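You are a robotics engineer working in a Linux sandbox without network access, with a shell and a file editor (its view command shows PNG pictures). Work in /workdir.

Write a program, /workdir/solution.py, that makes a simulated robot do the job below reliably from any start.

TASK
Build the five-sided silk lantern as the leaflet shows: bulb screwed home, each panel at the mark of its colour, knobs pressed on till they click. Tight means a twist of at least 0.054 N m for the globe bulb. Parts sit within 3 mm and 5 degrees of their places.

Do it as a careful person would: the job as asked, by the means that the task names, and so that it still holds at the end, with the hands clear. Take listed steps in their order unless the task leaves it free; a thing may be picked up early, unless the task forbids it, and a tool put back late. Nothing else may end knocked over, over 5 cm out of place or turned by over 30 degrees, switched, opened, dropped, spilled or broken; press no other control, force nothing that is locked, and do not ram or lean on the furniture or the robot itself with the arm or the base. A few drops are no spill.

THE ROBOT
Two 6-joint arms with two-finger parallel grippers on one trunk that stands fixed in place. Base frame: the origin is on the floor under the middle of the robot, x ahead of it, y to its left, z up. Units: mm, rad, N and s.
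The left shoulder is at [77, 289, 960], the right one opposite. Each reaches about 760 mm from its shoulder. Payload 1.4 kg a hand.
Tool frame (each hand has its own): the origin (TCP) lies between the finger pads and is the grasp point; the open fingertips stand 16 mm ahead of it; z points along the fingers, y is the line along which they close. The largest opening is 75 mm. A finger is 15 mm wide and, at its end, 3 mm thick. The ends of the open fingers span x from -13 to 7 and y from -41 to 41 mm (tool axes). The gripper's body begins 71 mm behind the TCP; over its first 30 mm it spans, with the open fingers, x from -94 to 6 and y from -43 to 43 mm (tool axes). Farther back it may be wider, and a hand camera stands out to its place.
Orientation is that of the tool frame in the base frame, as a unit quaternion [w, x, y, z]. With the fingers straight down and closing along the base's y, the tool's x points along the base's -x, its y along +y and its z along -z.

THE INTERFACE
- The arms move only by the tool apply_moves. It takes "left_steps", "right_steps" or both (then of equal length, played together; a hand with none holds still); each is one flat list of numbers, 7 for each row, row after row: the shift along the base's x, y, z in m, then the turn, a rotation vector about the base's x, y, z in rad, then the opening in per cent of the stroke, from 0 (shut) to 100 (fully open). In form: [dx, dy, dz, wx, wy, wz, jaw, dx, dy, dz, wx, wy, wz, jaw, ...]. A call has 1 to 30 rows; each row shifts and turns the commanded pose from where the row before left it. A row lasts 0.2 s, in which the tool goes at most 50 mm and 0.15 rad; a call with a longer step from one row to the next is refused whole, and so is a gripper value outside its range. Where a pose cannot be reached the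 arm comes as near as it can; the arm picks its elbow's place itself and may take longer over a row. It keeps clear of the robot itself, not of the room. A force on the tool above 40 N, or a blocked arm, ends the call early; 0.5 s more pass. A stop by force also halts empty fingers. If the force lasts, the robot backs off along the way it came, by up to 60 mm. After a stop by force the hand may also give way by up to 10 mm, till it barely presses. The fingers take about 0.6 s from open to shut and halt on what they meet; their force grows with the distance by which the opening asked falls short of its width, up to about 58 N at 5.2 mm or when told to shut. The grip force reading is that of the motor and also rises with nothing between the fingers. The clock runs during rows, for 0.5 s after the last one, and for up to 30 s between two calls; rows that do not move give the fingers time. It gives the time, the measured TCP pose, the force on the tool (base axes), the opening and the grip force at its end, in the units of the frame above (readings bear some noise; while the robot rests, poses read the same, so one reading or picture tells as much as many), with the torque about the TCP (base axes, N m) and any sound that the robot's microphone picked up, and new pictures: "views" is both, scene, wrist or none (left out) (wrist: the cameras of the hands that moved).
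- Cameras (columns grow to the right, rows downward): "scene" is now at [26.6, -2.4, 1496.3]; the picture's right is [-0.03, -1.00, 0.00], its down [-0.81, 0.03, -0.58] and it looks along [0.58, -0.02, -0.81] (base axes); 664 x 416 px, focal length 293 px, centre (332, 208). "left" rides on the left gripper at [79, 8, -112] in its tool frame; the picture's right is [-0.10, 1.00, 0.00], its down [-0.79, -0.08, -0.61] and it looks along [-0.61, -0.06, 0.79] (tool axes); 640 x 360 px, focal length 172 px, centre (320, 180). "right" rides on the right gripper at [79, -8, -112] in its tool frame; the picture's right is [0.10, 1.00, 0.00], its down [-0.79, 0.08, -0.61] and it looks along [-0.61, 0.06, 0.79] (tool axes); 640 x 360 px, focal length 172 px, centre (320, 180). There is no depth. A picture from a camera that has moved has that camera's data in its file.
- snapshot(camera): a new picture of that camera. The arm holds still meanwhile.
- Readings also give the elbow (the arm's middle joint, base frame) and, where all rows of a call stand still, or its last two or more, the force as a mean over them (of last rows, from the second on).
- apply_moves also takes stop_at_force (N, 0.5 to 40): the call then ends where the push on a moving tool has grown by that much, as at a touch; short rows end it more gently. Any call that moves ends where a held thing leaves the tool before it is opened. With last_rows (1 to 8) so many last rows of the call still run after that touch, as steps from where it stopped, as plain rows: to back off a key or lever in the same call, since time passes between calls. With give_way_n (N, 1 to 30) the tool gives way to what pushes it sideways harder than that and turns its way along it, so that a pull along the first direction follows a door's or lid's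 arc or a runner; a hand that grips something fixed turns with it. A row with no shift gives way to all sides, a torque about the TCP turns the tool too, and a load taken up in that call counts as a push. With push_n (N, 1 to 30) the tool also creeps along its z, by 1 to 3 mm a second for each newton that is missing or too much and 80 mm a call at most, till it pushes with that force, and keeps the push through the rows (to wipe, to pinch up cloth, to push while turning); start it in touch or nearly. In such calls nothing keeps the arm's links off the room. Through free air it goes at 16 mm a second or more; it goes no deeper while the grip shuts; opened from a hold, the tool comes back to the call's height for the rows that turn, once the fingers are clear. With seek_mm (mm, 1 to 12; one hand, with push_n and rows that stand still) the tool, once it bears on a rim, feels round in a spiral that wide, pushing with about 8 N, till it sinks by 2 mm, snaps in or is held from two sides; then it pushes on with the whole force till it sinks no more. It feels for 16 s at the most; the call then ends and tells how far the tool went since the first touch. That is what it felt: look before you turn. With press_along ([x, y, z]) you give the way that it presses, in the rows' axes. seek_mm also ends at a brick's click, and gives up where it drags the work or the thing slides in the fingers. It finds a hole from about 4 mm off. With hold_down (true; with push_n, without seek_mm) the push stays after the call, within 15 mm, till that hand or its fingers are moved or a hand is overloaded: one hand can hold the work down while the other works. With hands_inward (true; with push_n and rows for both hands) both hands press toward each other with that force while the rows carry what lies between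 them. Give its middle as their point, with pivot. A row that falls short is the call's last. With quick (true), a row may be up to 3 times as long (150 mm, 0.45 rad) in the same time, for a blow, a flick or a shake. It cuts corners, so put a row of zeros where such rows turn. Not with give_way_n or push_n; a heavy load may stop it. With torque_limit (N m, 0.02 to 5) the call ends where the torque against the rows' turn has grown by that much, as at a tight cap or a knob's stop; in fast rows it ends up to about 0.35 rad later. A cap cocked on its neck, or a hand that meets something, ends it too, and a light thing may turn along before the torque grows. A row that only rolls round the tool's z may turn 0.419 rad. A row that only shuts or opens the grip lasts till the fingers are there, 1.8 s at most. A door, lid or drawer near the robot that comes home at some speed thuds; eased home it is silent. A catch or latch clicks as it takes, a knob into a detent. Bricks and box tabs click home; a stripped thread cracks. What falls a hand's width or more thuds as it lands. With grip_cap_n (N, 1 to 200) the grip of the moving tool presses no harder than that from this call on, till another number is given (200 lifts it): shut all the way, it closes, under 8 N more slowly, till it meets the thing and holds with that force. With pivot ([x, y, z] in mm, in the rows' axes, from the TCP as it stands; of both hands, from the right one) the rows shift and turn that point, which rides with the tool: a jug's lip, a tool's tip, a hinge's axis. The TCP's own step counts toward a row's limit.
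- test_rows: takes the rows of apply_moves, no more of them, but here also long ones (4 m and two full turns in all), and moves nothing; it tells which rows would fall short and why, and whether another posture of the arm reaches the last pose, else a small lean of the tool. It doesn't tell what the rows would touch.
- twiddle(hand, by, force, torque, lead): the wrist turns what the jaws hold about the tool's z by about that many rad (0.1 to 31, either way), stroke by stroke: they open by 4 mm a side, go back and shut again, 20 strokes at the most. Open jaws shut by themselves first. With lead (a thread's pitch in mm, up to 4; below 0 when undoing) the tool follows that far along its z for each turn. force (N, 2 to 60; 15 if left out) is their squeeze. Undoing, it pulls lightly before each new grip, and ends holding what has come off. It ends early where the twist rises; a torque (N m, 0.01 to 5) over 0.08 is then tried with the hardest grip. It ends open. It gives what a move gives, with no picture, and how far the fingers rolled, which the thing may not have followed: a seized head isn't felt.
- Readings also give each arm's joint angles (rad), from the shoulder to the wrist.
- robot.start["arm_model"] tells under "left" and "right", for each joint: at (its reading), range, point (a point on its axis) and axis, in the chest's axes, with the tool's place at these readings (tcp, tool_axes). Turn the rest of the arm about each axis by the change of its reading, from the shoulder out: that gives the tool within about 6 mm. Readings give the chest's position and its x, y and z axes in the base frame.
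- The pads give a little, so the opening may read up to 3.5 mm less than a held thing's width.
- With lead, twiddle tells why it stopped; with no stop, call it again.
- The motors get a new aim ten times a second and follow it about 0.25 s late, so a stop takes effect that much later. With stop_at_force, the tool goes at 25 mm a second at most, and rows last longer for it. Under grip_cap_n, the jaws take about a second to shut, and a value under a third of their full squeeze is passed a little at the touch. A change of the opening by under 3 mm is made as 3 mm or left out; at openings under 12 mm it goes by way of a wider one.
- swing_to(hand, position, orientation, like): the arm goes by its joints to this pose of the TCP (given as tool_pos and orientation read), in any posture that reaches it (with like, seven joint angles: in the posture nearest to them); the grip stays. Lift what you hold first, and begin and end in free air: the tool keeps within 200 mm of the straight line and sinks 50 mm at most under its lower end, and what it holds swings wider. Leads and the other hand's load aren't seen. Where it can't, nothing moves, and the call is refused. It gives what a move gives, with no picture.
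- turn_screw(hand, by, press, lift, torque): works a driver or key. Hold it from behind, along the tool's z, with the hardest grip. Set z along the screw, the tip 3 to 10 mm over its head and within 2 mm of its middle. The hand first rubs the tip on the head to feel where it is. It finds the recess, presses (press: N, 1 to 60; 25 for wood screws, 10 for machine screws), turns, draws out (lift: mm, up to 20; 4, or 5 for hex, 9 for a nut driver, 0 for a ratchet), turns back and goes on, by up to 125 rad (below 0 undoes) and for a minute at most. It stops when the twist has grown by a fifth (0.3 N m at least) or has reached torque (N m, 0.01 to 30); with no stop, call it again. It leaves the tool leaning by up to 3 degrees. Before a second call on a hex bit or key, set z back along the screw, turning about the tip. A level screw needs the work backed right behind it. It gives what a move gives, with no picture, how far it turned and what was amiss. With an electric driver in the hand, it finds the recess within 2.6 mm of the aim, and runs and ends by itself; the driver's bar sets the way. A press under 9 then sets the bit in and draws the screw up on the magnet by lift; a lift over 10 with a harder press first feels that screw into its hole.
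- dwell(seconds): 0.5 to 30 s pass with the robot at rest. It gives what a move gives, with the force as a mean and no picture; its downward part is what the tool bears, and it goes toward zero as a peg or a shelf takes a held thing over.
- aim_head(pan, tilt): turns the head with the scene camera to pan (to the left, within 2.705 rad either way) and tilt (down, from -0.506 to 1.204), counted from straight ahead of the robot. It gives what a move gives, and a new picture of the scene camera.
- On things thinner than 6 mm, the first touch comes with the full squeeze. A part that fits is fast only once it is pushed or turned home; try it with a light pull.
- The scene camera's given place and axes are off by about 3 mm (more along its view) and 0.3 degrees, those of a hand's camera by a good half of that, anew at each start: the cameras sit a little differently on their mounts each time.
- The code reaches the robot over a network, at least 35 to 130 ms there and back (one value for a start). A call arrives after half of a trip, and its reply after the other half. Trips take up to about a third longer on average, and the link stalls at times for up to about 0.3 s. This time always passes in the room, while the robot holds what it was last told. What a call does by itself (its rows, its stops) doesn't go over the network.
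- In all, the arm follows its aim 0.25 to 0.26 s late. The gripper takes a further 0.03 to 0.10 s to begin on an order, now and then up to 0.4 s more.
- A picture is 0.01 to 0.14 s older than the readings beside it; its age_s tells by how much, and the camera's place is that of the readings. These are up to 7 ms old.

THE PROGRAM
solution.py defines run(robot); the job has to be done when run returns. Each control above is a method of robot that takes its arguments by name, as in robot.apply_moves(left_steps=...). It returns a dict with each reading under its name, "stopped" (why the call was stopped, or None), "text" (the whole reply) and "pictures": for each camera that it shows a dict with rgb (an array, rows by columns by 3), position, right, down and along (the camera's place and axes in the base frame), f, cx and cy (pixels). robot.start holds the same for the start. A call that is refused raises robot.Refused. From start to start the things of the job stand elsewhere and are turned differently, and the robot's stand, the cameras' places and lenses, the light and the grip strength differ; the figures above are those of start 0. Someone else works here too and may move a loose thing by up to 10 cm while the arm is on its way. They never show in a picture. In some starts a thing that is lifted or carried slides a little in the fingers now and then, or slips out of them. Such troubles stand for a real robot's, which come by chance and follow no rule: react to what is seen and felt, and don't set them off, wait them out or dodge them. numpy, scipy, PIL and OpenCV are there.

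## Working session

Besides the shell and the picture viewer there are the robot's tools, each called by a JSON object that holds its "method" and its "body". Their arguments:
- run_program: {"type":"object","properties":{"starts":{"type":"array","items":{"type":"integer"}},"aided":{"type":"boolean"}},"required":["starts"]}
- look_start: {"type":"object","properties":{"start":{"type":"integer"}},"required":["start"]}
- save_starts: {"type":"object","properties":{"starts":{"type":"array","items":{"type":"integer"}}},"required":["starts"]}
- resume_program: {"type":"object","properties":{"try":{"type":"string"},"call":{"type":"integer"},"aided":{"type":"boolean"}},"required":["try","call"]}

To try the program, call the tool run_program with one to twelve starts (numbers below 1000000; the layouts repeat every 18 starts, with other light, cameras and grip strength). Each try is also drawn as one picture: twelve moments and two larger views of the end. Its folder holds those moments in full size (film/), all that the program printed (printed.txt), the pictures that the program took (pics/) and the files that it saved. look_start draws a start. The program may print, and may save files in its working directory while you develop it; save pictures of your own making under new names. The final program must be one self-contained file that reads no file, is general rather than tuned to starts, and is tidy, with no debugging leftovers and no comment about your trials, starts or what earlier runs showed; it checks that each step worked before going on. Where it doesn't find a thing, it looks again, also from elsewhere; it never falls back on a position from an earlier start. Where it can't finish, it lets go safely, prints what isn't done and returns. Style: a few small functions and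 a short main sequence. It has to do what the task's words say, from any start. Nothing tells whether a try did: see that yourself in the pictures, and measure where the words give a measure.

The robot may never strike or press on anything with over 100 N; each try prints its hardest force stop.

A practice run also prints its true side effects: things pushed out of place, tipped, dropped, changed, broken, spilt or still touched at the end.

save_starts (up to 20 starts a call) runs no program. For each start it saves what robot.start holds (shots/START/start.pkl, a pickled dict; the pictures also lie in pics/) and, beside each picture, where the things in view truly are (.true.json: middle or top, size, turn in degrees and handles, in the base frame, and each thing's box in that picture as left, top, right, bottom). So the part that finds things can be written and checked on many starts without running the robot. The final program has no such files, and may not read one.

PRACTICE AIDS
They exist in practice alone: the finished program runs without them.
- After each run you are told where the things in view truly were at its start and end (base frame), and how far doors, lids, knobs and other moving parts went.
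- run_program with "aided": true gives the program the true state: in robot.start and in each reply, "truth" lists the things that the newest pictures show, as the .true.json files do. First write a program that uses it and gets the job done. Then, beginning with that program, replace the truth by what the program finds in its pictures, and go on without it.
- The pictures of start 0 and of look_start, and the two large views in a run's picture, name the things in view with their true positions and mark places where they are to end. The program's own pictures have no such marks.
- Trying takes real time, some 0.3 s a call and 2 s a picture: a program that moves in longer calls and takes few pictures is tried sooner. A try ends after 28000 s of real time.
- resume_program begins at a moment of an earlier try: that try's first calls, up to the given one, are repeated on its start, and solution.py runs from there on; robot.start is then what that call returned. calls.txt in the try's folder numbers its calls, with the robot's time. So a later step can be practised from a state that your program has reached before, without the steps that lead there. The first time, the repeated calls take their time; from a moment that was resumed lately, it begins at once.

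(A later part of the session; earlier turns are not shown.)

```bash
cd /workdir; cat src/p1*.py src/p2*.py
```

```text
import itertools
import math
from collections import namedtuple

import cv2
import numpy as np
from scipy.linalg import block_diag
from scipy.optimize import linear_sum_assignment
from scipy.sparse.csgraph import dijkstra
from scipy.spatial import ConvexHull
from scipy.spatial.transform import Rotation

# ---------------------------------------------------------------- geometry (mm, rad, 4x4 poses)

rad = math.radians
FIFTH = 2 * math.pi / 5
UP = np.array([0.0, 0.0, 1.0])


def shift(x=0.0, y=0.0, z=0.0):
    pose = np.eye(4)
    pose[:3, 3] = x, y, z
    return pose


def turn(axis, angle):
    """Turn about x, y or z (0, 1, 2); an array of angles gives an array of poses."""
    i, j = (axis + 1) % 3, (axis + 2) % 3
    pose = np.tile(np.eye(4), np.shape(angle) + (1, 1))
    pose[..., i, i] = pose[..., j, j] = np.cos(angle)
    pose[..., j, i] = np.sin(angle)
    pose[..., i, j] = -np.sin(angle)
    return pose


def inv(pose):
    return np.linalg.inv(pose)


def place(pose, points):
    return np.asarray(points) @ np.swapaxes(pose[..., :3, :3], -1, -2) + (
        pose[..., None, :3, 3] if np.ndim(points) > 1 else pose[..., :3, 3])


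def nudged(pose, twist):
    """The pose shifted by twist[:3] and turned about its own origin by twist[3:], in outer axes."""
    out = pose.copy()
    out[:3, :3] = Rotation.from_rotvec(twist[3:]).as_matrix() @ pose[:3, :3]
    out[:3, 3] += twist[:3]
    return out


def twist_to(a, b):
    return np.r_[b[:3, 3] - a[:3, 3], Rotation.from_matrix(b[:3, :3] @ a[:3, :3].T).as_rotvec()]


def raised(pose, height):
    return shift(z=height) @ pose


def unit(v):
    return v / np.maximum(np.linalg.norm(v, axis=-1, keepdims=True), 1e-9)


def heading(v):
    return math.atan2(v[1], v[0])


def wrapped(angle, period=2 * math.pi):
    return (angle + period / 2) % period - period / 2


def upright(point, yaw=0.0):
    return shift(*point) @ turn(2, yaw)


def spins(count):
    return turn(2, 2 * math.pi * np.arange(count) / count)


def along(direction):
    """A turn that takes z to the direction by the shortest way."""
    azimuth = heading(direction)
    return turn(2, azimuth) @ turn(1, math.atan2(math.hypot(*direction[:2]), direction[2])) @ turn(2, -azimuth)


def polygon(count, radius, z=0.0):
    angles = 2 * math.pi * np.arange(count) / count
    return np.c_[radius * np.cos(angles), radius * np.sin(angles), np.full(count, z)]


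def rectangle(xs, ys, z=0.0):
    return np.array([[xs[0], ys[0], z], [xs[1], ys[0], z], [xs[1], ys[1], z], [xs[0], ys[1], z]], float)


def box_corners(xs, ys, zs):
    return np.array(list(itertools.product(xs, ys, zs)), float)


# ---------------------------------------------------------------- arm kinematics

JOINTS = [0, 1, 3, 4, 5, 6]
LIMITS = np.array([[-2.58, -1.53, 0.45, -1.535, 0.04, -2.059], [3.01, 2.05, 3.05, 1.535, 3.1, 2.059]])
UPPER_ARM, FOREARM, WRIST_DROP = 264.0, (245.0, 60.0), 74.0
TOOL = turn(1, math.pi) @ shift(44.0, 0.0, 166.3)


def hand_pose(point, yaw, lean=0.0):
    """Tool pose with the fingers down and the camera behind; lean tips the fingers towards yaw."""
    return upright(point, yaw) @ turn(1, math.pi - lean)


def hand_poses(point, yaws, leans):
    """The tool poses for all pairs of these yaws and leans, in degrees."""
    return hand_pose(point, *np.radians(list(itertools.product(yaws, leans))).T)


def shoulder(side):
    return np.array([60.0, 300.0 * side, 960.0])


def links(side, q):
    """Frames of the six joints and of the tool; side is +1 for left, and q may be an array of postures."""
    q = np.moveaxis(np.asarray(q), -1, 0)
    steps = [shift(*shoulder(side)) @ turn(2, -side * q[0]),
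             shift(x=20) @ turn(1, q[1]),
             shift(z=UPPER_ARM) @ turn(1, q[2] - math.pi / 2),
             shift(FOREARM[0], 0, FOREARM[1]) @ turn(1, q[3] - math.pi / 2),
             shift(z=-WRIST_DROP) @ turn(0, side * (q[4] - math.pi / 2)),
             turn(2, side * q[5]), TOOL]
    return list(itertools.accumulate(steps, np.matmul))


def forward(side, q):
    return links(side, q)[-1]


def jacobian(side, q):
    *frames, tool = links(side, q)
    axes = [f[:3, k] * s for f, k, s in zip(frames, (2, 1, 1, 1, 0, 2), (-side, 1, 1, 1, side, side))]
    return np.array([np.r_[np.cross(a, tool[:3, 3] - f[:3, 3]), a] for a, f in zip(axes, frames)]).T


def inverse(side, pose):
    """Joint angles for a tool pose (or an array of them); the arm is stretched where it is too far."""
    wrist = pose @ inv(TOOL)
    x, y, z = np.moveaxis(wrist[..., :3, 3] - shoulder(side), -1, 0)
    azimuth = np.arctan2(y, x)
    m = turn(2, -azimuth) @ wrist
    pitch = np.arctan2(m[..., 0, 2], m[..., 2, 2])
    out, up = np.hypot(x, y) - 20 + WRIST_DROP * np.sin(pitch), z + WRIST_DROP * np.cos(pitch)
    fore = math.hypot(*FOREARM)
    bend = np.arccos(np.clip((out ** 2 + up ** 2 - UPPER_ARM ** 2 - fore ** 2) / (2 * UPPER_ARM * fore), -1, 1))
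    q2 = np.arctan2(out, up) - np.arctan2(fore * np.sin(bend), UPPER_ARM + fore * np.cos(bend))
    q3 = bend + heading(FOREARM)
    return np.stack([-side * azimuth, q2, q3, pitch + math.pi - q2 - q3,
                     math.pi / 2 - side * np.arcsin(np.clip(m[..., 1, 2], -1, 1)),
                     side * np.arctan2(m[..., 1, 0], m[..., 1, 1])], -1)


def leeway(q):
    """How far the posture is from the nearest joint limit."""
    return np.minimum(q - LIMITS[0], LIMITS[1] - q).min(-1)


# ---------------------------------------------------------------- pictures

# Hue and its spread (degrees), then the ranges of saturation and brightness, all from log(RGB).
MATERIALS = {
    "wood": (61, 11, 0.27, 1.1, 3.7, 9.0),
    "walnut": (50, 13, 0.3, 1.4, 2.4, 4.3),
    "brass": (74, 10, 0.75, 9.0, 2.8, 9.0),
    "gold": (71, 12, 0.23, 9.0, 2.6, 9.0),
    "white": (0, 999, -1.0, 0.26, 4.85, 9.0),
    "ivory": (65, 18, -1.0, 0.36, 3.9, 9.0),
    "crease": (0, 999, -1.0, 9.0, 0.0, 9.0),
    "red": (30, 11, 0.6, 9.0, 2.6, 9.0),
    "yellow": (82, 8, 0.6, 9.0, 3.3, 9.0),
    "green": (135, 22, 0.3, 9.0, 2.6, 9.0),
    "blue": (255, 18, 0.35, 9.0, 2.4, 9.0),
    "purple": (303, 18, 0.35, 9.0, 2.4, 9.0),
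}
COLOURS = ("red", "yellow", "green", "blue", "purple")
BLENDS = {"silk": dict.fromkeys(COLOURS, 1.0), "glass": {"white": 1.0, "ivory": 0.45},
          "pine": {"wood": 1.0, "walnut": 0.6}}
LAYER = {name: k for k, name in enumerate([*MATERIALS, *BLENDS])}


def within(value, low, high, soft):
    return np.clip(np.minimum(value - low, high - value) / soft + 0.5, 0, 1)


def tones(rgb):
    r, g, b = np.moveaxis(np.log(rgb + 8), -1, 0)
    warm, sunny = r - g, (r + g - 2 * b) / math.sqrt(3)
    return np.degrees(np.arctan2(sunny, warm)), np.hypot(warm, sunny), (r + g + b) / 3


class Picture:
    """A camera picture with its pose and, for each material, a map of how much a pixel looks like it."""

    def __init__(self, data):
        self.rgb = np.asarray(data["rgb"], np.float32)
        self.focal, self.centre = data["f"], np.array([data["cx"], data["cy"]]) - 0.5
        self.pose = shift(*data["position"])
        self.pose[:3, :3] = Rotation.from_matrix(np.c_[data["right"], data["down"], data["along"]]).as_matrix()
        hue, saturation, brightness = tones(cv2.GaussianBlur(self.rgb, (0, 0), 0.5))
        maps = [np.exp(-0.5 * (wrapped(hue - h, 360) / spread) ** 2) * within(saturation, s0, s1, 0.16)
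                * within(brightness, b0, b1, 0.8) for h, spread, s0, s1, b0, b1 in MATERIALS.values()]
        maps += [np.max([share * maps[LAYER[name]] for name, share in blend.items()], 0) for blend in BLENDS.values()]
        self.maps = np.array(maps, np.float32)
        self.maps[:, [0, -1]] = self.maps[:, :, [0, -1]] = 0

    @property
    def eye(self):
        return self.pose[:3, 3]

    def pixels(self, points):
        local = (points - self.eye) @ self.pose[:3, :3]
        return local[..., :2] / np.maximum(local[..., 2:], 1.0) * self.focal + self.centre

    def on_level(self, pixel, z):
        ray = self.pose[:3, :3] @ np.r_[(pixel - self.centre) / self.focal, 1.0]
        return self.eye + ray * (z - self.eye[2]) / ray[2]

    def contains(self, pixels):
        return np.all((pixels > 3) & (pixels < np.array(self.rgb.shape[1::-1]) - 4), -1)

    def likeness(self, layer, pixels):
        height, width = self.maps.shape[1:]
        u, v = np.moveaxis(pixels + 0.5, -1, 0)
        return self.maps[layer, v.clip(0, height - 1).astype(int), u.clip(0, width - 1).astype(int)]

    def outward(self, points, tangents):
        """Pixels of edge points, and the edges' normals there, pointing away from the material."""
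        pixels = self.pixels(points)
        along = unit(self.pixels(points + 0.1 * tangents) - pixels)
        return pixels, np.stack([-along[..., 1], along[..., 0]], -1)

    def find_edges(self, pixels, normals, layers, reach):
        """Offsets along the normals to the nearest steps out of each material, and their quality."""
        steps = np.arange(-reach - 2, reach + 2.01, 0.5)
        line = pixels[:, None] + steps[:, None] * normals[:, None]
        beside = (normals[:, ::-1] * [0.7, -0.7])[:, None]
        profile = sum(cv2.remap(self.rgb, (line + k * beside).astype(np.float32), None, cv2.INTER_CUBIC,
                                borderMode=cv2.BORDER_REPLICATE) for k in (-1, 0, 1)) / 3
        like = self.likeness(layers[:, None], line)
        slope = np.linalg.norm(profile[:, 2:] - profile[:, :-2], axis=2)
        before, peak, after = slope[:, 1:-3], slope[:, 2:-2], slope[:, 3:-1]
        quality = ((peak >= before) & (peak >= after) & (peak > 5)) * peak / (peak + 15) \
            * like[:, :-6] * (1.25 - like[:, 6:]) * np.exp(-0.5 * (steps[3:-3] / reach) ** 2)
        rows, best = np.arange(len(pixels)), quality.argmax(1)
        a, b, c = before[rows, best], peak[rows, best], after[rows, best]
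        return steps[3:-3][best] + 0.25 * (a - c) / np.minimum(a - 2 * b + c, -1e-6), quality[rows, best]


# ---------------------------------------------------------------- shapes, and fitting them to pictures

def hidden(points, eye, solids):
    """Which points have a convex solid between them and the eye."""
    mask = np.zeros(len(points), bool)
    for planes in solids:
        start = points @ planes[:, :3].T + planes[:, 3]
        rate = (eye - points) @ planes[:, :3].T
        cross = -start / np.where(np.abs(rate) < 1e-9, 1e-9, rate)
        enter = np.where(rate <= -1e-9, cross, 0).max(1)
        mask |= np.maximum(enter, 0) < np.where(rate > -1e-9, cross, 1).min(1)
    return mask


class Shape:
    """The edges that a thing shows, each with its material on the left, and the convex bodies that it is made of.

    A plain thing is of one material throughout, so that only its silhouette shows, and edges of "crease"."""

    def __init__(self, plain=False):
        self.plain, self.edges, self.cones, self.balls, self.bodies, self.corners = plain, [], [], [], [], []

    def face(self, corners, material, step=3.0, cut_out=False, sides=None):
        """A flat face, counter-clockwise from outside; cut_out makes it a patch within that material."""
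        corners = np.asarray(corners, float)
        normal = unit(np.cross(corners - corners.mean(0), np.roll(corners, -1, 0) - corners.mean(0)).sum(0))
        for k in range(len(corners)) if sides is None else sides:
            a, b = corners[k], corners[(k + 1) % len(corners)]
            for part in np.linspace(0, 1, max(1, round(np.linalg.norm(b - a) / step)) + 2)[1:-1]:
                self.edges.append([*(a + part * (b - a)), *unit(a - b if cut_out else b - a), LAYER[material],
                                   self.plain and material != "crease", *normal])
        return self

    def prism(self, outline, height, material, step=3.0):
        low, high = np.asarray(outline, float), np.asarray(outline) + height * UP
        for k in range(len(low)):
            self.face([low[k - 1], low[k], high[k], high[k - 1]], material, step)
        return self.face(high, material, step).face(low[::-1], material, step).body(np.r_[low, high])

    def rim(self, z, radius, material, count=24):
        """The lower end of a cylinder's wall."""
        for x, y, _ in polygon(count, 1.0):
            self.edges.append([radius * x, radius * y, z, -y, x, 0, LAYER[material], self.plain, x, y, 0])
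        return self

    def cone(self, low, high, material, step=3.0):
        """A wall turned about z, between two (height, radius) pairs."""
        slope = (high[1] - low[1]) / (high[0] - low[0])
        for z, r in np.linspace(low, high, round((high[0] - low[0]) / step) + 3)[1:-1]:
            self.cones.append([z, r, slope, LAYER[material]])
        return self.turned(low, high)

    def ball(self, z, radius, material):
        self.balls.append((z * UP, radius, LAYER[material]))
        return self.turned(*[(z + radius * math.sin(a), radius * math.cos(a)) for a in np.linspace(-1.3, 1.3, 5)])

    def turned(self, *profile):
        return self.body(np.vstack([polygon(10, r, z) for z, r in profile]))

    def body(self, corners):
        self.bodies.append(np.unique(ConvexHull(corners).equations.round(5), axis=0))
        self.corners.extend(corners)
        return self

    def solids(self, pose, grow=0.0):
        """The bodies, each as its bounding planes."""
        back = inv(pose)
        return [planes @ back - [0, 0, 0, grow] for planes in self.bodies]

    def distance(self, pose, points):
        """How far the points are from the bodies at the least."""
        local = place(inv(pose), points)
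        found = np.maximum(local - np.max(self.corners, 0), np.min(self.corners, 0) - local).max(-1)
        near = found < 70
        found[near] = np.maximum(found[near], np.min(
            [(local[near] @ planes[:, :3].T + planes[:, 3]).max(-1) for planes in self.bodies], 0))
        return found

    def filling(self):
        """Points about a finger's width apart that fill the bodies."""
        ticks = [np.linspace(a, b, int((b - a) / 14) + 2) for a, b in zip(np.min(self.corners, 0), np.max(self.corners, 0))]
        points = box_corners(*ticks)
        return np.r_[points[self.distance(np.eye(4), points) < 4], self.corners[::3]]

    def outline(self, pose, eye, others=()):
        """Points, tangents and materials of the edges that can be seen from the eye."""
        local = place(inv(pose), eye)
        edges, parts = np.reshape(self.edges, (-1, 11)), [np.zeros((0, 7))]
        edges = edges[(unit(local - edges[:, :3]) * edges[:, 8:]).sum(1) > 0.1 * (1 - edges[:, 7]), :8]
        z, r, slope, layer = np.reshape(self.cones, (-1, 4)).T
        cosine = (r + slope * (local[2] - z)) / math.hypot(*local[:2])
        for angle in heading(local) + np.arccos(cosine.clip(-1, 1)) * [[-1], [1]]:
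            normals = np.c_[np.cos(angle), np.sin(angle), -slope]
            points = np.c_[r[:, None] * normals[:, :2], z]
            parts.append(np.c_[points, unit(np.cross(local - points, normals)), layer][np.abs(cosine) < 1])
        for centre, radius, layer in self.balls:
            sine = min(radius / np.linalg.norm(local - centre), 1.0)
            normals = polygon(round(9 * radius ** 0.5), math.sqrt(1 - sine ** 2), sine) @ along(local - centre)[:3, :3].T
            points = centre + radius * normals
            parts.append(np.c_[points, unit(np.cross(local - points, normals)), np.full(len(points), layer)])
        found = np.r_[edges, np.insert(np.vstack(parts), 7, self.plain, 1)]
        points, tangents = place(pose, found[:, :3]), found[:, 3:6] @ pose[:3, :3].T
        behind = points + 200 * found[:, 7:] * unit(points - eye)
        seen = ~hidden(behind, eye, self.solids(pose, -0.2)) & ~hidden(points, eye, others)
        return points[seen], tangents[seen], found[seen, 6].astype(int)


class Group:
    """Shapes that are fast to each other, each given with its pose in the group's frame."""

    def __init__(self, *members):
        self.members = list(members)

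    def solids(self, pose, grow=0.0):
        return [solid for shape, at in self.members for solid in shape.solids(pose @ at, grow)]

    def distance(self, pose, points):
        return np.min([shape.distance(pose @ at, points) for shape, at in self.members], 0)

    def outline(self, pose, eye, others=()):
        solids = [shape.solids(pose @ at, -0.3) for shape, at in self.members]
        parts = [shape.outline(pose @ at, eye, sum(solids[:k] + solids[k + 1:], list(others)))
                 for k, (shape, at) in enumerate(self.members)]
        return tuple(map(np.concatenate, zip(*parts)))


def scores(picture, outline, origin, twists, gaps):
    """How well an outline parts its materials from the rest, when nudged by each twist; gaps are in pixels."""
    points, tangents, layers = (values[::len(outline[0]) // 100 + 1] for values in outline)
    points = points + twists[:, None, :3] + np.cross(twists[:, None, 3:], points - origin)
    pixels, normals = picture.outward(points, tangents)
    normals *= np.resize(gaps, len(layers))[:, None]
    parted = picture.likeness(layers, pixels - normals) - picture.likeness(layers, pixels + normals)
    return parted.sum(1) / max(len(layers), 8)


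def narrow(picture, shape, expected, covariance, others, random):
    """Draw poses from the covariance, and then ever closer round those that suit the picture best."""
    root, mean, scatter = np.linalg.cholesky(covariance), np.zeros(6), 1.3 * np.eye(6)
    outline = shape.outline(expected, picture.eye, others)
    size = picture.focal / np.linalg.norm(picture.eye - expected[:3, 3])
    for widest in np.clip(size * np.array([9, 7, 5, 3, 2]), 2.5, 16):
        draws = mean + random.normal(size=(800, 6)) @ scatter.T
        merit = scores(picture, outline, expected[:3, 3], draws @ root.T, np.geomspace(2, widest, 3))
        best = draws[np.argsort(0.003 * (draws ** 2).sum(1) - merit)[:20]]
        mean, scatter = best[:8].mean(0), np.linalg.cholesky(np.cov(best.T) + 0.1 * scatter @ scatter.T)
    return nudged(expected, root @ best[0])


def locate(picture, shape, expected, covariance, others=(), enough=0.85, tries=6):
    """The best of some fits that start from different searches."""
    random, fits = np.random.default_rng(0), []
    while len(fits) < tries and not any(fit.share > enough for fit in fits):
        fits.append(Fit([(picture, others)], shape, expected, covariance,
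                        narrow(picture, shape, expected, covariance, others, random)))
    return max(fits, key=lambda fit: fit.count * fit.share)


def scan(picture, shape, cells, step, others=(), allowed=None):
    """The poses that suit the picture best, one for each cell: a pose that is shifted over a square of 100 mm."""
    ticks = np.arange(-50, 50, step)
    twists = np.c_[box_corners(ticks, ticks, [0]), np.zeros((len(ticks) ** 2, 3))]
    found = []
    for cell in cells:
        free = twists[allowed(cell, twists[:, :3])] if allowed else twists
        if len(free):
            merit = scores(picture, shape.outline(cell, picture.eye, others), cell[:3, 3], free, (1.5, 0.4 * step))
            found.append((merit.max(), nudged(cell, free[merit.argmax()])))
    return [pose for _, pose in sorted(found, key=lambda pair: -pair[0])]


def spread(sigmas, about=np.eye(4), thing=None):
    """Covariance of a thing's twist from standard deviations (mm and degrees) along and about a frame's axes."""
    root = np.kron(np.eye(2), about[:3, :3]) * np.r_[sigmas[:3], np.radians(sigmas[3:])]
    if thing is not None:
        root[:3] += np.cross(root[3:].T, thing[:3, 3] - about[:3, 3]).T
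    return root @ root.T


class Fit:
    """A shape's pose fitted to the edges in some (picture, hiding solids) views, held near an expected pose."""
    EDGE_NOISE = 0.5

    def __init__(self, views, shape, expected, covariance, start=None, reaches=(5, 4, 3, 2, 1.5)):
        self.pose = expected if start is None else start
        prior = np.linalg.inv(covariance)
        for reach in reaches:
            rows, gaps, quality = map(np.concatenate, zip(*(self.measure(*view, shape, reach) for view in views)))
            step, off = np.zeros(6), twist_to(self.pose, expected)
            for _ in range(5):
                misfit = gaps - rows @ step
                weights = (quality > 0.08) / (1 + (misfit / (0.3 * reach)) ** 2) ** 2 / self.EDGE_NOISE ** 2
                self.information = rows.T * weights @ rows
                step = np.linalg.solve(self.information + prior, rows.T @ (weights * gaps) + prior @ off)
            self.pose = nudged(self.pose, step)
        self.covariance = np.linalg.inv(self.information + prior)
        self.count = int(((quality > 0.08) & (np.abs(misfit) < 0.6)).sum())
        self.share = self.count / max(len(gaps), 20)
        self.good = self.share > 0.5

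    def measure(self, picture, others, shape, reach):
        points, tangents, layers = shape.outline(self.pose, picture.eye, others)
        pixels, normals = picture.outward(points, tangents)
        keep = picture.contains(pixels)
        if not keep.any():
            return np.zeros((0, 6)), np.zeros(0), np.zeros(0)
        points, pixels, normals = points[keep], pixels[keep], normals[keep]
        depth = (points - picture.eye) @ picture.pose[:3, 2]
        pull = np.c_[normals * picture.focal, -((pixels - picture.centre) * normals).sum(1)] / depth[:, None]
        pull = pull @ picture.pose[:3, :3].T
        rows = np.c_[pull, np.cross(points - self.pose[:3, 3], pull)]
        return (rows, *picture.find_edges(pixels, normals, layers[keep], reach))
```

```bash
cd /workdir; cat src/p3*.py src/p4*.py src/p5*.py
```

```text
# ---------------------------------------------------------------- the parts (origins on their undersides)

TABLE, DECK, SOCKET_TOP, HOLE_RADIUS = 740.0, 34.2, 60.0, 72.2
POST_HEIGHT, PIN_LENGTH, TENON_LENGTH = 111.7, 18.2, 14.0
PANEL_HEIGHT, RING_HEIGHT, GLOBE_HEIGHT, KNOB_HEIGHT = 110.0, 10.0, 44.5, 10.4
BULB_CAUGHT, BULB_HOME = 51.5, 46.0
KEY = np.array([[-5.4, -6.3, 0], [1.0, -6.3, 0], [8.35, 0, 0], [1.0, 6.3, 0], [-5.4, 6.3, 0]])


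def corner(k):
    return turn(2, k * FIFTH) @ shift(HOLE_RADIUS, 0, DECK)


def side(k):
    """Frame in the middle between posts k and k + 1, with x along the side."""
    return turn(2, (k + 0.5) * FIFTH) @ shift(HOLE_RADIUS * math.cos(FIFTH / 2), 0, DECK) @ turn(2, math.pi / 2)


def base_shape():
    shape = Shape().face(polygon(5, 95.06, DECK), "wood")
    for k in range(5):
        shape.face(place(side(k), rectangle((-16, 16), (-16.6, -7.2))), "wood", cut_out=True, sides=(1, 2, 3))
        shape.face(place(corner(k), KEY), "wood", cut_out=True)
    shape.body(np.r_[polygon(5, 95.06), polygon(5, 95.06, DECK)]).body(np.r_[polygon(5, 106), polygon(5, 106, 16)])
    return shape.turned((DECK, 18.5), (SOCKET_TOP + 1, 16))


def post_shape():
    shape, tip = Shape().cone((0, 11.3), (POST_HEIGHT, 11.3), "walnut", 4).rim(0, 11.3, "walnut", 56), POST_HEIGHT + PIN_LENGTH - 2.9
    shape.cone((POST_HEIGHT, 2.9), (tip, 2.9), "brass", 2).rim(POST_HEIGHT, 2.9, "brass", 16).ball(tip, 2.9, "brass")
    for groove, lip in itertools.product((-126, 126), (-1, 1)):
        strip = [[11.3, 0, 0], [11.3, lip, 0], [11.3, lip, POST_HEIGHT], [11.3, 0, POST_HEIGHT]]
        shape.face(place(turn(2, rad(groove + 12.8 * lip)), strip[::lip]), "walnut", 8, sides=[3])
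    return shape.turned((-TENON_LENGTH, 6), (0, 6))


def ring_shape():
    shape = Shape().face(polygon(5, 93.0, RING_HEIGHT), "wood").face(polygon(5, 50.2, RING_HEIGHT), "wood", cut_out=True)
    band = [polygon(5, radius, z)[:2] for radius in (50.2, 93.0) for z in (0, RING_HEIGHT)]
    for k in range(5):
        shape.face(polygon(8, 3.9) + polygon(5, HOLE_RADIUS, RING_HEIGHT)[k], "wood", cut_out=True)
        shape.body(place(turn(2, k * FIFTH), np.vstack(band)))
    return shape


def bulb_shape():
    shape = Shape(plain=True).ball(GLOBE_HEIGHT, 20.5, "glass").cone((12.4, 9.9), (35, 18.1), "glass")
    return shape.rim(12.4, 9.9, "glass").turned((0, 6.2), (12.4, 6.2))


def panel_shape(colour):
    """Seen edge on, as by the hand that holds it, only its corners tell how it sits; so these weigh more."""
    shape = Shape(plain=True).prism(rectangle((-37, 37), (-2, 2)), PANEL_HEIGHT, colour, 5)
    for end in spins(2):
        strip = place(end, [[37, -1, 0], [37, 1, 0], [37, 1, PANEL_HEIGHT], [37, -1, PANEL_HEIGHT]])
        shape.face(strip, colour, 0.25, sides=[0]).face(strip, "crease", 0.4, sides=[2])
    return shape.face(rectangle((-37, 37), (-1, 1), PANEL_HEIGHT), colour, 0.25, sides=(1, 3))


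def panel_rack_shape():
    shape = Shape().prism(rectangle((-46, 46), (-95.7, 95.7)), 23, "pine")
    for y, end in itertools.product(range(-72, 73, 36), spins(2)):
        shape.face(place(end, rectangle((36, 46), (y - 3, y + 3), 23)), "pine", cut_out=True, sides=(0, 2))
        shape.face(place(end, [[46, y - 3, 6], [46, y + 3, 6], [46, y + 3, 23], [46, y - 3, 23]]), "pine", cut_out=True, sides=(0, 1, 3))
    return shape


def gripper_shape(opening):
    """The fingers and the body of a hand, in the tool frame."""
    shape = Shape().body(box_corners((-96, 10), (-50, 50), (-200, -68)))
    for sign in (-1, 1):
        sections = [box_corners((back, 7), sign * (opening / 2 + np.array(faces)), [z])
                    for z, back, faces in ((17, -9, (1, 3)), (-10, -26, (2, 9)), (-70, -94, (6, 26)))]
        shape.body(np.vstack(sections[:2])).body(np.vstack(sections[1:]))
    return shape


def furniture_shape():
    """What stands round the work place, from the front left corner of the table's green top."""
    shape = Shape().body(box_corners((135, 700), (17, 600), (0, 122))).body(box_corners((290, 700), (60, 600), (0, 270)))
    return shape.body(box_corners((355, 700), (-490, -1500), (0, 275))).body(box_corners((0, 355), (-960, -1500), (0, 110)))


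BASE, POST, RING, BULB = base_shape(), post_shape(), ring_shape(), bulb_shape()
HOLDER = Shape(plain=True).prism(polygon(20, 25), 15, "gold", 9)
KNOB = Shape(plain=True).ball(KNOB_HEIGHT, 9.75, "gold").cone((0, 6.5), (7, 9.1), "gold", 1.5).rim(0, 6.5, "gold")
PANELS = {colour: panel_shape(colour) for colour in (*COLOURS, "silk")}
LEAFLET = Shape().face([[0, 0, 0], [0, -425, 0], [155, -425, 260], [155, 0, 260]], "white", 6)
LEAFLET_STAND = Shape().body([[x, y, z] for y in (5, -430) for x, z in ((-5, 0), (145, 265), (300, 0), (300, 265))])
TABLE_TOP = Shape().face(rectangle((0, 330), (-700, 0)), "wood", 6, cut_out=True, sides=(2, 3))
POST_RACK = Shape().prism(rectangle((-27.5, 27.5), (-115, 115)), 30, "pine")
PANEL_RACK = panel_rack_shape()
POST_BORES = [shift(0, 45 * k, 18) @ turn(2, math.pi) for k in range(2, -3, -1)]
PANEL_SLOTS = [shift(0, 36 * k, 6) for k in range(2, -3, -1)]
LYING_BULB = shift(z=5.5) @ turn(1, rad(70.5))

# How a sort of part is handled: tool poses in its frame; turns that leave it the same; the opening before the grip,
# the width in it and the squeeze; how far it is lifted; the height over its seat at which it starts to go in; the tip
# that goes in first; and how far it may sit off in the fingers (mm and degrees in the tool's axes).
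Kind = namedtuple("Kind", "grasps turns opening width squeeze lift entry tip slip")
BASES = Kind(hand_poses((0, 0, 55), range(0, 360, 12), range(0, 31, 10)), spins(1), 56, 31.5, 200, 0, 0, 0, None)
BULBS = Kind(np.array([grasp @ turn(2, rad(roll)) @ shift(z=-6) for roll in (0, -18, 18)
                       for grasp in hand_poses((0, 0, GLOBE_HEIGHT), [0], range(-70, 71, 10))]),
             spins(24), 54, 38.3, 25, 50, 8.5, 0.0, (2.5, 1.5, 2.5, 3, 4, 3))
POSTS = Kind(hand_poses((0, 0, 100), range(0, 360, 6), range(0, 41, 10)),
             spins(1), 36, 21.6, 200, 50, TENON_LENGTH, -TENON_LENGTH, (2.5, 1.5, 2.5, 0.7, 3, 1))
SILKS = Kind(np.concatenate([hand_poses((x, 0, 92), [0], range(-10, 51, 10)) for x in (0, -10, 10)]),
             spins(2), 22, 3.0, 200, 100, POST_HEIGHT, 0.0, (2.5, 1.5, 2.5, 0.7, 2.5, 0.7))
RINGS = Kind(np.array([side(0) @ shift(z=-DECK + 2 + 6 * abs(pose[2, 0])) @ pose @ shift(z=-16)
                       for pose in hand_poses((0, 0, 0), (0, 180), range(-20, 31, 10))]),
             spins(5), 54, 33.6, 200, 40, PIN_LENGTH, 0.0, (1.5, 1.5, 1.5, 1.5, 1.5, 1.0))
KNOBS = Kind(hand_poses((0, 0, KNOB_HEIGHT), [0], range(-10, 41, 10)) @ shift(z=-10.5),
             spins(24), 34, 18.0, 200, 40, PIN_LENGTH - RING_HEIGHT, 0.0, (1.5, 1.5, 1.5, 1, 1, 0.1))


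# ---------------------------------------------------------------- the arms

STIFFNESS = np.array([80, 80, 70, 12, 12, 10]) * 1e3
SLACK = np.array([[-7, -23, -19, -10, -9, -10], [7, 23, 12, 10, 9, 10]]) * 1e-3
BACKLASH = 2.2e-3
OFFSET_DOUBT = np.r_[np.radians([1.5, 2.0, 2.0, 3.0, 2.5, 2.5]), 5.0, 5.0, 4.0]
STROKE = 75.0


class Setback(Exception):
    """A step did not work out; if that is because a thing was not found at its place, this names it."""

    def __init__(self, text, astray=None):
        super().__init__(text)
        self.astray = astray


class Arm:
    """An arm, steered by joint angles; what its camera sees corrects the offsets of its joint readings."""

    def __init__(self, robot, name):
        self.robot, self.name, self.side = robot, name, 1 if name == "left" else -1
        self.offsets, self.doubt = np.zeros(9), np.diag(np.r_[OFFSET_DOUBT, np.zeros(6)] ** 2)
        self.q = self.watched = self.held = self.hold = self.hold_doubt = None
        self.read(robot.start)
        self.aim, self.push, self.jaw, self.adrift = self.q, 0.0, STROKE, True
        self.mount = inv(self.pose) @ Picture(robot.start["pictures"][name]).pose

    def read(self, reply):
        value = {key[len(self.name) + 1:]: v for key, v in reply.items() if key.startswith(self.name)}
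        q = np.array(value["joint angles"])[JOINTS]
        q += np.linalg.pinv(jacobian(self.side, q)[:3]) @ (value["tool_pos"] - forward(self.side, q)[:3, 3])
        if self.q is not None:
            q[0] = np.clip(self.q[0], q[0] - BACKLASH, q[0] + BACKLASH)
            moved = np.minimum(np.abs(q - self.q), 0.5)
            self.doubt += np.diag(np.r_[0.01 * moved + 0.0007, np.full(3, 2.0 * moved.max()), np.zeros(6)] ** 2)
        self.q, self.opening, self.reply, self.picture = q, value["opening"], reply, None
        self.force, self.twist = np.array(value.get("mean force", value["wrist_force"])), value["wrist_torque"][2]

    @property
    def pose(self):
        return shift(*self.offsets[6:]) @ forward(self.side, self.q + self.offsets[:6])

    def posture(self, pose):
        return inverse(self.side, shift(*-self.offsets[6:]) @ pose) - self.offsets[:6]

    def play(self, aims, jaw=None, rest=1, **options):
        """Send postures as rows, split where they are too far apart, and then some rows of rest."""
        self.jaw = self.jaw if jaw is None else jaw
        aims = [self.aim, *np.clip(aims, LIMITS[0], LIMITS[1])]
        aims += aims[-1:] * rest
        rows = [[*twist * [1e-3, 1e-3, 1e-3, 1, 1, 1], self.jaw / STROKE * 100]
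                for a, b in zip(aims, aims[1:]) for twist in self.steps(a, b)]
        self.aim = aims[-1]
        for first in range(0, len(rows), 30):
            steps = {self.name + "_steps": np.ravel(rows[first:first + 30]).tolist()}
            self.read(self.robot.apply_moves(**steps, **options))
            if self.reply["stopped"] or "out of reach" in self.reply["text"]:
                self.aim, self.push, self.adrift = self.q, 0.0, True
                raise Setback("the %s arm was stopped: %s" % (self.name, self.reply["stopped"] or "out of reach"))

    def steps(self, a, b):
        for count in itertools.count(1):
            poses = forward(self.side, np.linspace(a, b, count + 1))
            twists = np.array([twist_to(*pair) for pair in zip(poses, poses[1:])])
            if np.all(np.linalg.norm(twists.reshape(-1, 2, 3), axis=2) < [48, 0.14]):
                return twists

    def swing(self, q):
        """Go to a posture in a way that also tells the robot afresh where it is meant to be."""
        pose = forward(self.side, q)
        x, y, z, w = Rotation.from_matrix(pose[:3, :3]).as_quat()
        self.read(self.robot.swing_to(hand=self.name, position=pose[:3, 3].tolist(), orientation=[w, x, y, z],
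                                      like=np.insert(q, 2, 0.0).tolist()))
        self.aim, self.push, self.adrift = q, 0.0, False

    def follow(self, postures, push=0.0, **options):
        """Pass through the postures, leading each joint by its friction, and bearing down with a push (N)."""
        give = -jacobian(self.side, self.q)[2] / STIFFNESS
        aims, lead, last = [], np.clip(self.aim - self.q - self.push * give, *(1.3 * SLACK)), self.q
        for q, force in zip(postures, np.linspace(self.push, push, 4)[1:].tolist() + [push] * len(postures)):
            step = q - last
            least = SLACK * np.interp(np.abs(step), (0.003, 0.015), (0.55, 0.9))
            lead = np.where(step > 3e-4, np.maximum(lead, least[1]), np.where(step < -3e-4, np.minimum(lead, least[0]), lead))
            aims.append(q + lead + force * give)
            last = q
        aims[-1], self.push = last + lead + push * give, push
        self.play(aims, **options)

    def glide(self, goal, step=15.0, **options):
        """Move the tool along a straight line."""
        start = self.pose
        twist = twist_to(start, goal)
        count = int(max(np.linalg.norm(twist[:3]), 250 * np.linalg.norm(twist[3:])) / step) + 1
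        self.follow([self.posture(nudged(start, twist * (k + 1) / count)) for k in range(count)], **options)

    def aside(self, twists, point):
        """Postures that shift a point sideways and turn it about the vertical, with the light joints alone."""
        joints = [0, 3, 4, 5]
        weights = np.array([1, 1, 0.1, 15, 15, 60])
        postures = np.tile(self.q, (len(twists), 1))
        postures[:, joints] += np.linalg.lstsq((self.sway(point)[:, joints].T * weights).T, (twists * weights).T, None)[0].T
        return postures

    def settle(self, goal, within=0.7, tip=np.zeros(3), tries=4, by_dip=False):
        """Repeat small sideways corrections until a point that rides with the tool is over its goal, or would dip onto it."""
        for _ in range(tries):
            miss, arc = twist_to(self.pose @ shift(*tip), goal @ shift(*tip)), self.sway(place(self.pose, tip))[:, 1]
            miss -= miss[2] * (arc / arc[2] if by_dip else np.eye(6)[2])
            if np.linalg.norm(miss[:2]) < within and abs(miss[5]) < 0.015 * within:
                return
            self.follow(self.aside(miss[None], place(self.pose, tip)))

    def dip(self, depth):
        """Lower or raise the tool by the shoulder alone; friction keeps the other joints just where they are."""
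        aim = self.q + 0.3 * (self.aim - self.q)
        aim[1] = self.q[1] - depth / jacobian(self.side, self.q)[2, 1] + (0.021 if depth > 0 else -0.032)
        self.push = 0.0
        self.play(np.linspace(self.aim, aim, 4)[1:])

    def stir(self, goal, tip, radius, yaw, push):
        """Bear down lightly and move the tip round its goal in widening loops, so that it finds its hole."""
        phase = np.linspace(0, 1, 28)
        size = np.abs(np.sin(math.pi * phase ** 1.5)) ** 0.7
        loops = np.c_[radius * np.sin(22 * phase), radius * np.sin(17 * phase + 1), np.zeros((28, 3)), yaw * np.sin(13 * phase)]
        miss = twist_to(self.pose @ shift(*tip), goal @ shift(*tip)) * [1, 1, 0, 0, 0, 1]
        self.follow(self.aside(miss + size[:, None] * loops, place(self.pose, tip)), push)

    def bear(self, push):
        self.follow([self.q] * 4, push, rest=2)

    def grip(self, opening, **options):
        self.play([self.aim], jaw=opening, rest=4, **options)

    def look(self):
        """The picture of the hand's camera, with the solids of the hand that block its view."""
        self.picture = self.picture or Picture(self.robot.snapshot(camera=self.name)["pictures"][self.name])
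        self.picture.pose = self.pose @ self.mount
        if self.held:
            self.held.pose = self.pose @ self.hold
        return self.picture, gripper_shape(self.opening + 1).solids(self.pose, 1.0)

    def sway(self, point):
        """How a change of the offsets moves a frame at this point that rides with the tool."""
        rates = np.c_[jacobian(self.side, self.q + self.offsets[:6]), np.eye(6, 3)]
        return np.r_[rates[:3] + np.cross(rates[3:].T, point - self.pose[:3, 3]).T, rates[3:]]

    def watch(self, thing):
        """Let the Kalman filter follow this thing beside the offsets; gives the doubt of its pose as the hand sees it."""
        if thing is self.watched:
            self.doubt[9:, 9:] += 0.04 * thing.doubt
        else:
            self.watched, self.doubt = thing, block_diag(self.doubt[:9, :9], thing.doubt)
        self.shows = np.c_[-self.sway(thing.pose[:3, 3]), np.eye(6)]
        return self.shows @ self.doubt @ self.shows.T

    def learn(self, fit):
        """Share a fit's surprise between the offsets and the watched thing's pose, which is returned."""
        total, before = self.shows @ self.doubt @ self.shows.T, self.pose
        gain = self.doubt @ self.shows.T @ np.linalg.inv(total)
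        self.offsets = self.offsets + gain[:9] @ twist_to(self.watched.pose, fit.pose)
        self.doubt = self.doubt - gain @ (total - fit.covariance) @ gain.T
        return self.pose @ inv(before) @ fit.pose


# ---------------------------------------------------------------- the room, and ways through it

# Balls that cover an arm: the link that carries each, its centre there and its radius.
ARM_BALLS = np.array([[2, 120, 0, 60, 40], [2, 185, 0, 60, 40], [3, 0, 0, 0, 42], [4, 35, 0, 0, 34], [4, -20, 0, 0, 34],
                      [6, -44, 0, -135, 38], [6, 35, 0, -122, 26], [6, 84, 0, -120, 28],
                      *[[6, x, y, -92, 24] for x in (-74, -44, -14) for y in (-28, 28)]])
# Sections of a finger: height in the tool frame, thickness, and where its back edge is.
FINGER = ((14.5, 3, -6), (8, 4.5, -9), (0, 6, -14), (-10, 8.5, -21), (-20, 12, -32), (-32, 17, -45), (-48, 23, -62))
TRUNK = Shape().body(box_corners((-300, 138), (-420, 420), (600, 865)))
for y in (-300, 300):
    TRUNK.body(np.r_[polygon(12, 66, 800), polygon(12, 66, 1030)] + [60, y, 0])


# How far a thing may be from where it is thought to be: mm and degrees, along and about its own level axes.
FIRM, LOOSE = (0.7, 0.7, 0.05, 0.02, 0.02, 0.4), (4, 4, 0.1, 0.05, 0.05, 2)


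class Thing:
    """Something in the room. It may stand on another thing; a part also has a kind, and is seated once built in."""

    def __init__(self, name, shape, pose, play=LOOSE, kind=None, on=None):
        self.name, self.shape, self.pose, self.play, self.kind, self.on = name, shape, pose, play, kind, on
        self.seated, self.clarity, self.blanks = False, 0.0, []

    @property
    def doubt(self):
        return spread(self.play, upright(self.pose[:3, 3], heading(self.pose[:3, 1]) - math.pi / 2))


def arm_balls(arm, postures, opening, load=()):
    """Centres and radii of balls that cover an arm with its fingers, and the points of a load in the tool frame."""
    fingers = [[6, x, sign * (opening + thick) / 2, z, thick / 2]
               for z, thick, back in FINGER for x in np.linspace(back, 6 - thick / 2, 3) for sign in (-1, 1)]
    balls = np.array([*ARM_BALLS, *fingers, *[[6, *point, 2] for point in load]])
    frames = np.stack(links(arm.side, postures + arm.offsets[:6]), -3)[..., balls[:, 0].astype(int), :3, :]
    return np.einsum("...ij,...j", frames, np.c_[balls[:, 1:4], np.ones(len(balls))]) + arm.offsets[6:], balls[:, 4]


class Room:
    """The two arms, of which one works while the other is parked, the loose things and the furniture."""

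    def __init__(self, robot):
        self.robot, self.things, self.furniture = robot, [], [Thing("trunk", TRUNK, np.eye(4))]
        self.left, self.right = self.arms = Arm(robot, "left"), Arm(robot, "right")
        self.parked = set()

    def add(self, *details, **more):
        self.things.append(Thing(*details, **more))
        return self.things[-1]

    def family(self, thing):
        return [thing] + [rider for other in self.things if other.on is thing for rider in self.family(other)]

    def whole(self, thing, members=None):
        return Group(*[(member.shape, inv(thing.pose) @ member.pose) for member in members or self.family(thing)])

    def move(self, thing, pose):
        change = pose @ inv(thing.pose)
        for member in self.family(thing):
            member.pose = change @ member.pose

    def solids(self, *but):
        return [solid for thing in self.things if thing not in but for solid in thing.shape.solids(thing.pose, 0.7)]

    def see(self, arm, thing):
        """Find a thing near its place in the hand's picture; that corrects both its pose and the arm's."""
        picture, hand = arm.look()
        firm = [member for member in self.family(thing) if member is thing or member.play[3] < 2.5]
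        fit = locate(picture, self.whole(thing, firm), thing.pose, arm.watch(thing), hand + self.solids(*firm))
        if fit.good:
            self.move(thing, arm.learn(fit))
        return fit.good

    def see_held(self, arm):
        """Follow the held part's pose in the fingers; a jump is believed only where it suits the picture much better."""
        (picture, hand), part = arm.look(), arm.held
        doubt, others = spread(part.kind.slip, arm.pose, part.pose), hand + self.solids(part)
        fit = max(Fit([(picture, others)], part.shape, part.pose, doubt / 12, reaches=(2.5, 2, 1.5)),
                  locate(picture, part.shape, part.pose, doubt, others, tries=3),
                  key=lambda fit: fit.share - 0.04 * min(np.linalg.norm(twist_to(fit.pose, part.pose)), 3))
        if fit.share > 0.35:
            arm.hold, arm.hold_doubt = inv(arm.pose) @ fit.pose, fit.covariance
        return fit.share > 0.35

    def clearance(self, arm, postures, opening, load=(), but=()):
        """For each posture, the gap between the arm and all else; the fingertips may come down to the table."""
        centres, radii = arm_balls(arm, postures, opening, load)
        gaps = centres[..., 2] - TABLE + np.where(radii < 4, 12, 0)
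        for thing in self.things + self.furniture:
            if thing not in but and thing is not arm.held:
                gaps = np.minimum(gaps, thing.shape.distance(thing.pose, centres))
        return (gaps - radii).min(-1)

    def cost(self, arm, tools, opening, but=(), care=4.0):
        """How awkward tool poses are: leaning, near a joint's limit or near things; infinite where impossible."""
        postures = arm.posture(tools)
        cost = 1 + tools[..., 2, 2] + (0.06 / np.maximum(leeway(postures) - 0.05, 1e-6)) ** 2
        fair = cost < 6
        if fair.any():
            cost[fair] += (care / np.maximum(self.clearance(arm, postures[fair], opening, but=but), 1e-6)) ** 2
        return np.where(cost < 12, cost, np.inf)

    def route(self, arm, goal, margin=16.0):
        """Postures that lead to the goal posture past everything, from a roadmap that is checked as needed."""
        load = place(arm.hold, arm.held.shape.filling()) if arm.held else ()
        opening = max(arm.opening, 0 if arm.held else arm.jaw)
        ends = np.array([arm.q, goal])
        at_ends = self.clearance(arm, ends, opening, load) - 1.5

        def free(postures):
            allowed = (at_ends + 40 * np.abs(postures[:, None] - ends).max(-1)).min(1)
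            return self.clearance(arm, postures, opening, load) > np.minimum(allowed, margin)

        random, nodes = np.random.default_rng(0), ends
        blocked = set()
        for scatter in (0.0, 0.12, 0.25, 0.4, 0.6):
            fresh = ends[0] + random.uniform(-0.1, 1.1, (150, 1)) * (goal - ends[0]) + random.normal(0, scatter, (150, 6))
            fresh = fresh[leeway(fresh) > 0.05][:150 * (scatter > 0)]
            nodes = np.r_[nodes, fresh[free(fresh)]] if len(fresh) else nodes
            lengths = np.linalg.norm((nodes[:, None] - nodes) * [1, 1, 1, 0.5, 0.5, 0.25], axis=2) + 0.15
            for _ in range(80):
                for a, b in blocked:
                    lengths[a, b] = lengths[b, a] = np.inf
                before, path = dijkstra(lengths, indices=1, return_predecessors=True)[1], [0]
                while path[-1] != 1 and before[path[-1]] >= 0:
                    path.append(before[path[-1]])
                if path[-1] != 1:
                    break
                bad = [(a, b) for a, b in zip(path, path[1:])
                       if not free(np.linspace(nodes[a], nodes[b], int(lengths[a, b] / 0.025))).all()]
                if not bad:
                    return nodes[path[1:]]
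                blocked.update(bad)
        return None

    def go(self, arm, pose, jaw=None):
        """Take the tool to a pose in free air, with the other arm out of the way."""
        self.park(self.left if arm is self.right else self.right)
        self.parked.discard(arm.name)
        self.travel(arm, pose, jaw)

    def park(self, arm):
        if arm.name not in self.parked:
            self.travel(arm, hand_pose((225, 470 * arm.side, 990), 0))
            self.parked.add(arm.name)

    def travel(self, arm, pose, jaw=None):
        arm.jaw, goal = arm.jaw if jaw is None else jaw, arm.posture(pose)
        if arm.adrift:
            arm.swing(arm.q)
        path = self.route(arm, goal) if leeway(goal) > 0 else None
        if path is None:
            raise Setback("no way for the %s arm" % arm.name)
        arm.follow([q for q in path for _ in range(2)][:-1])
```

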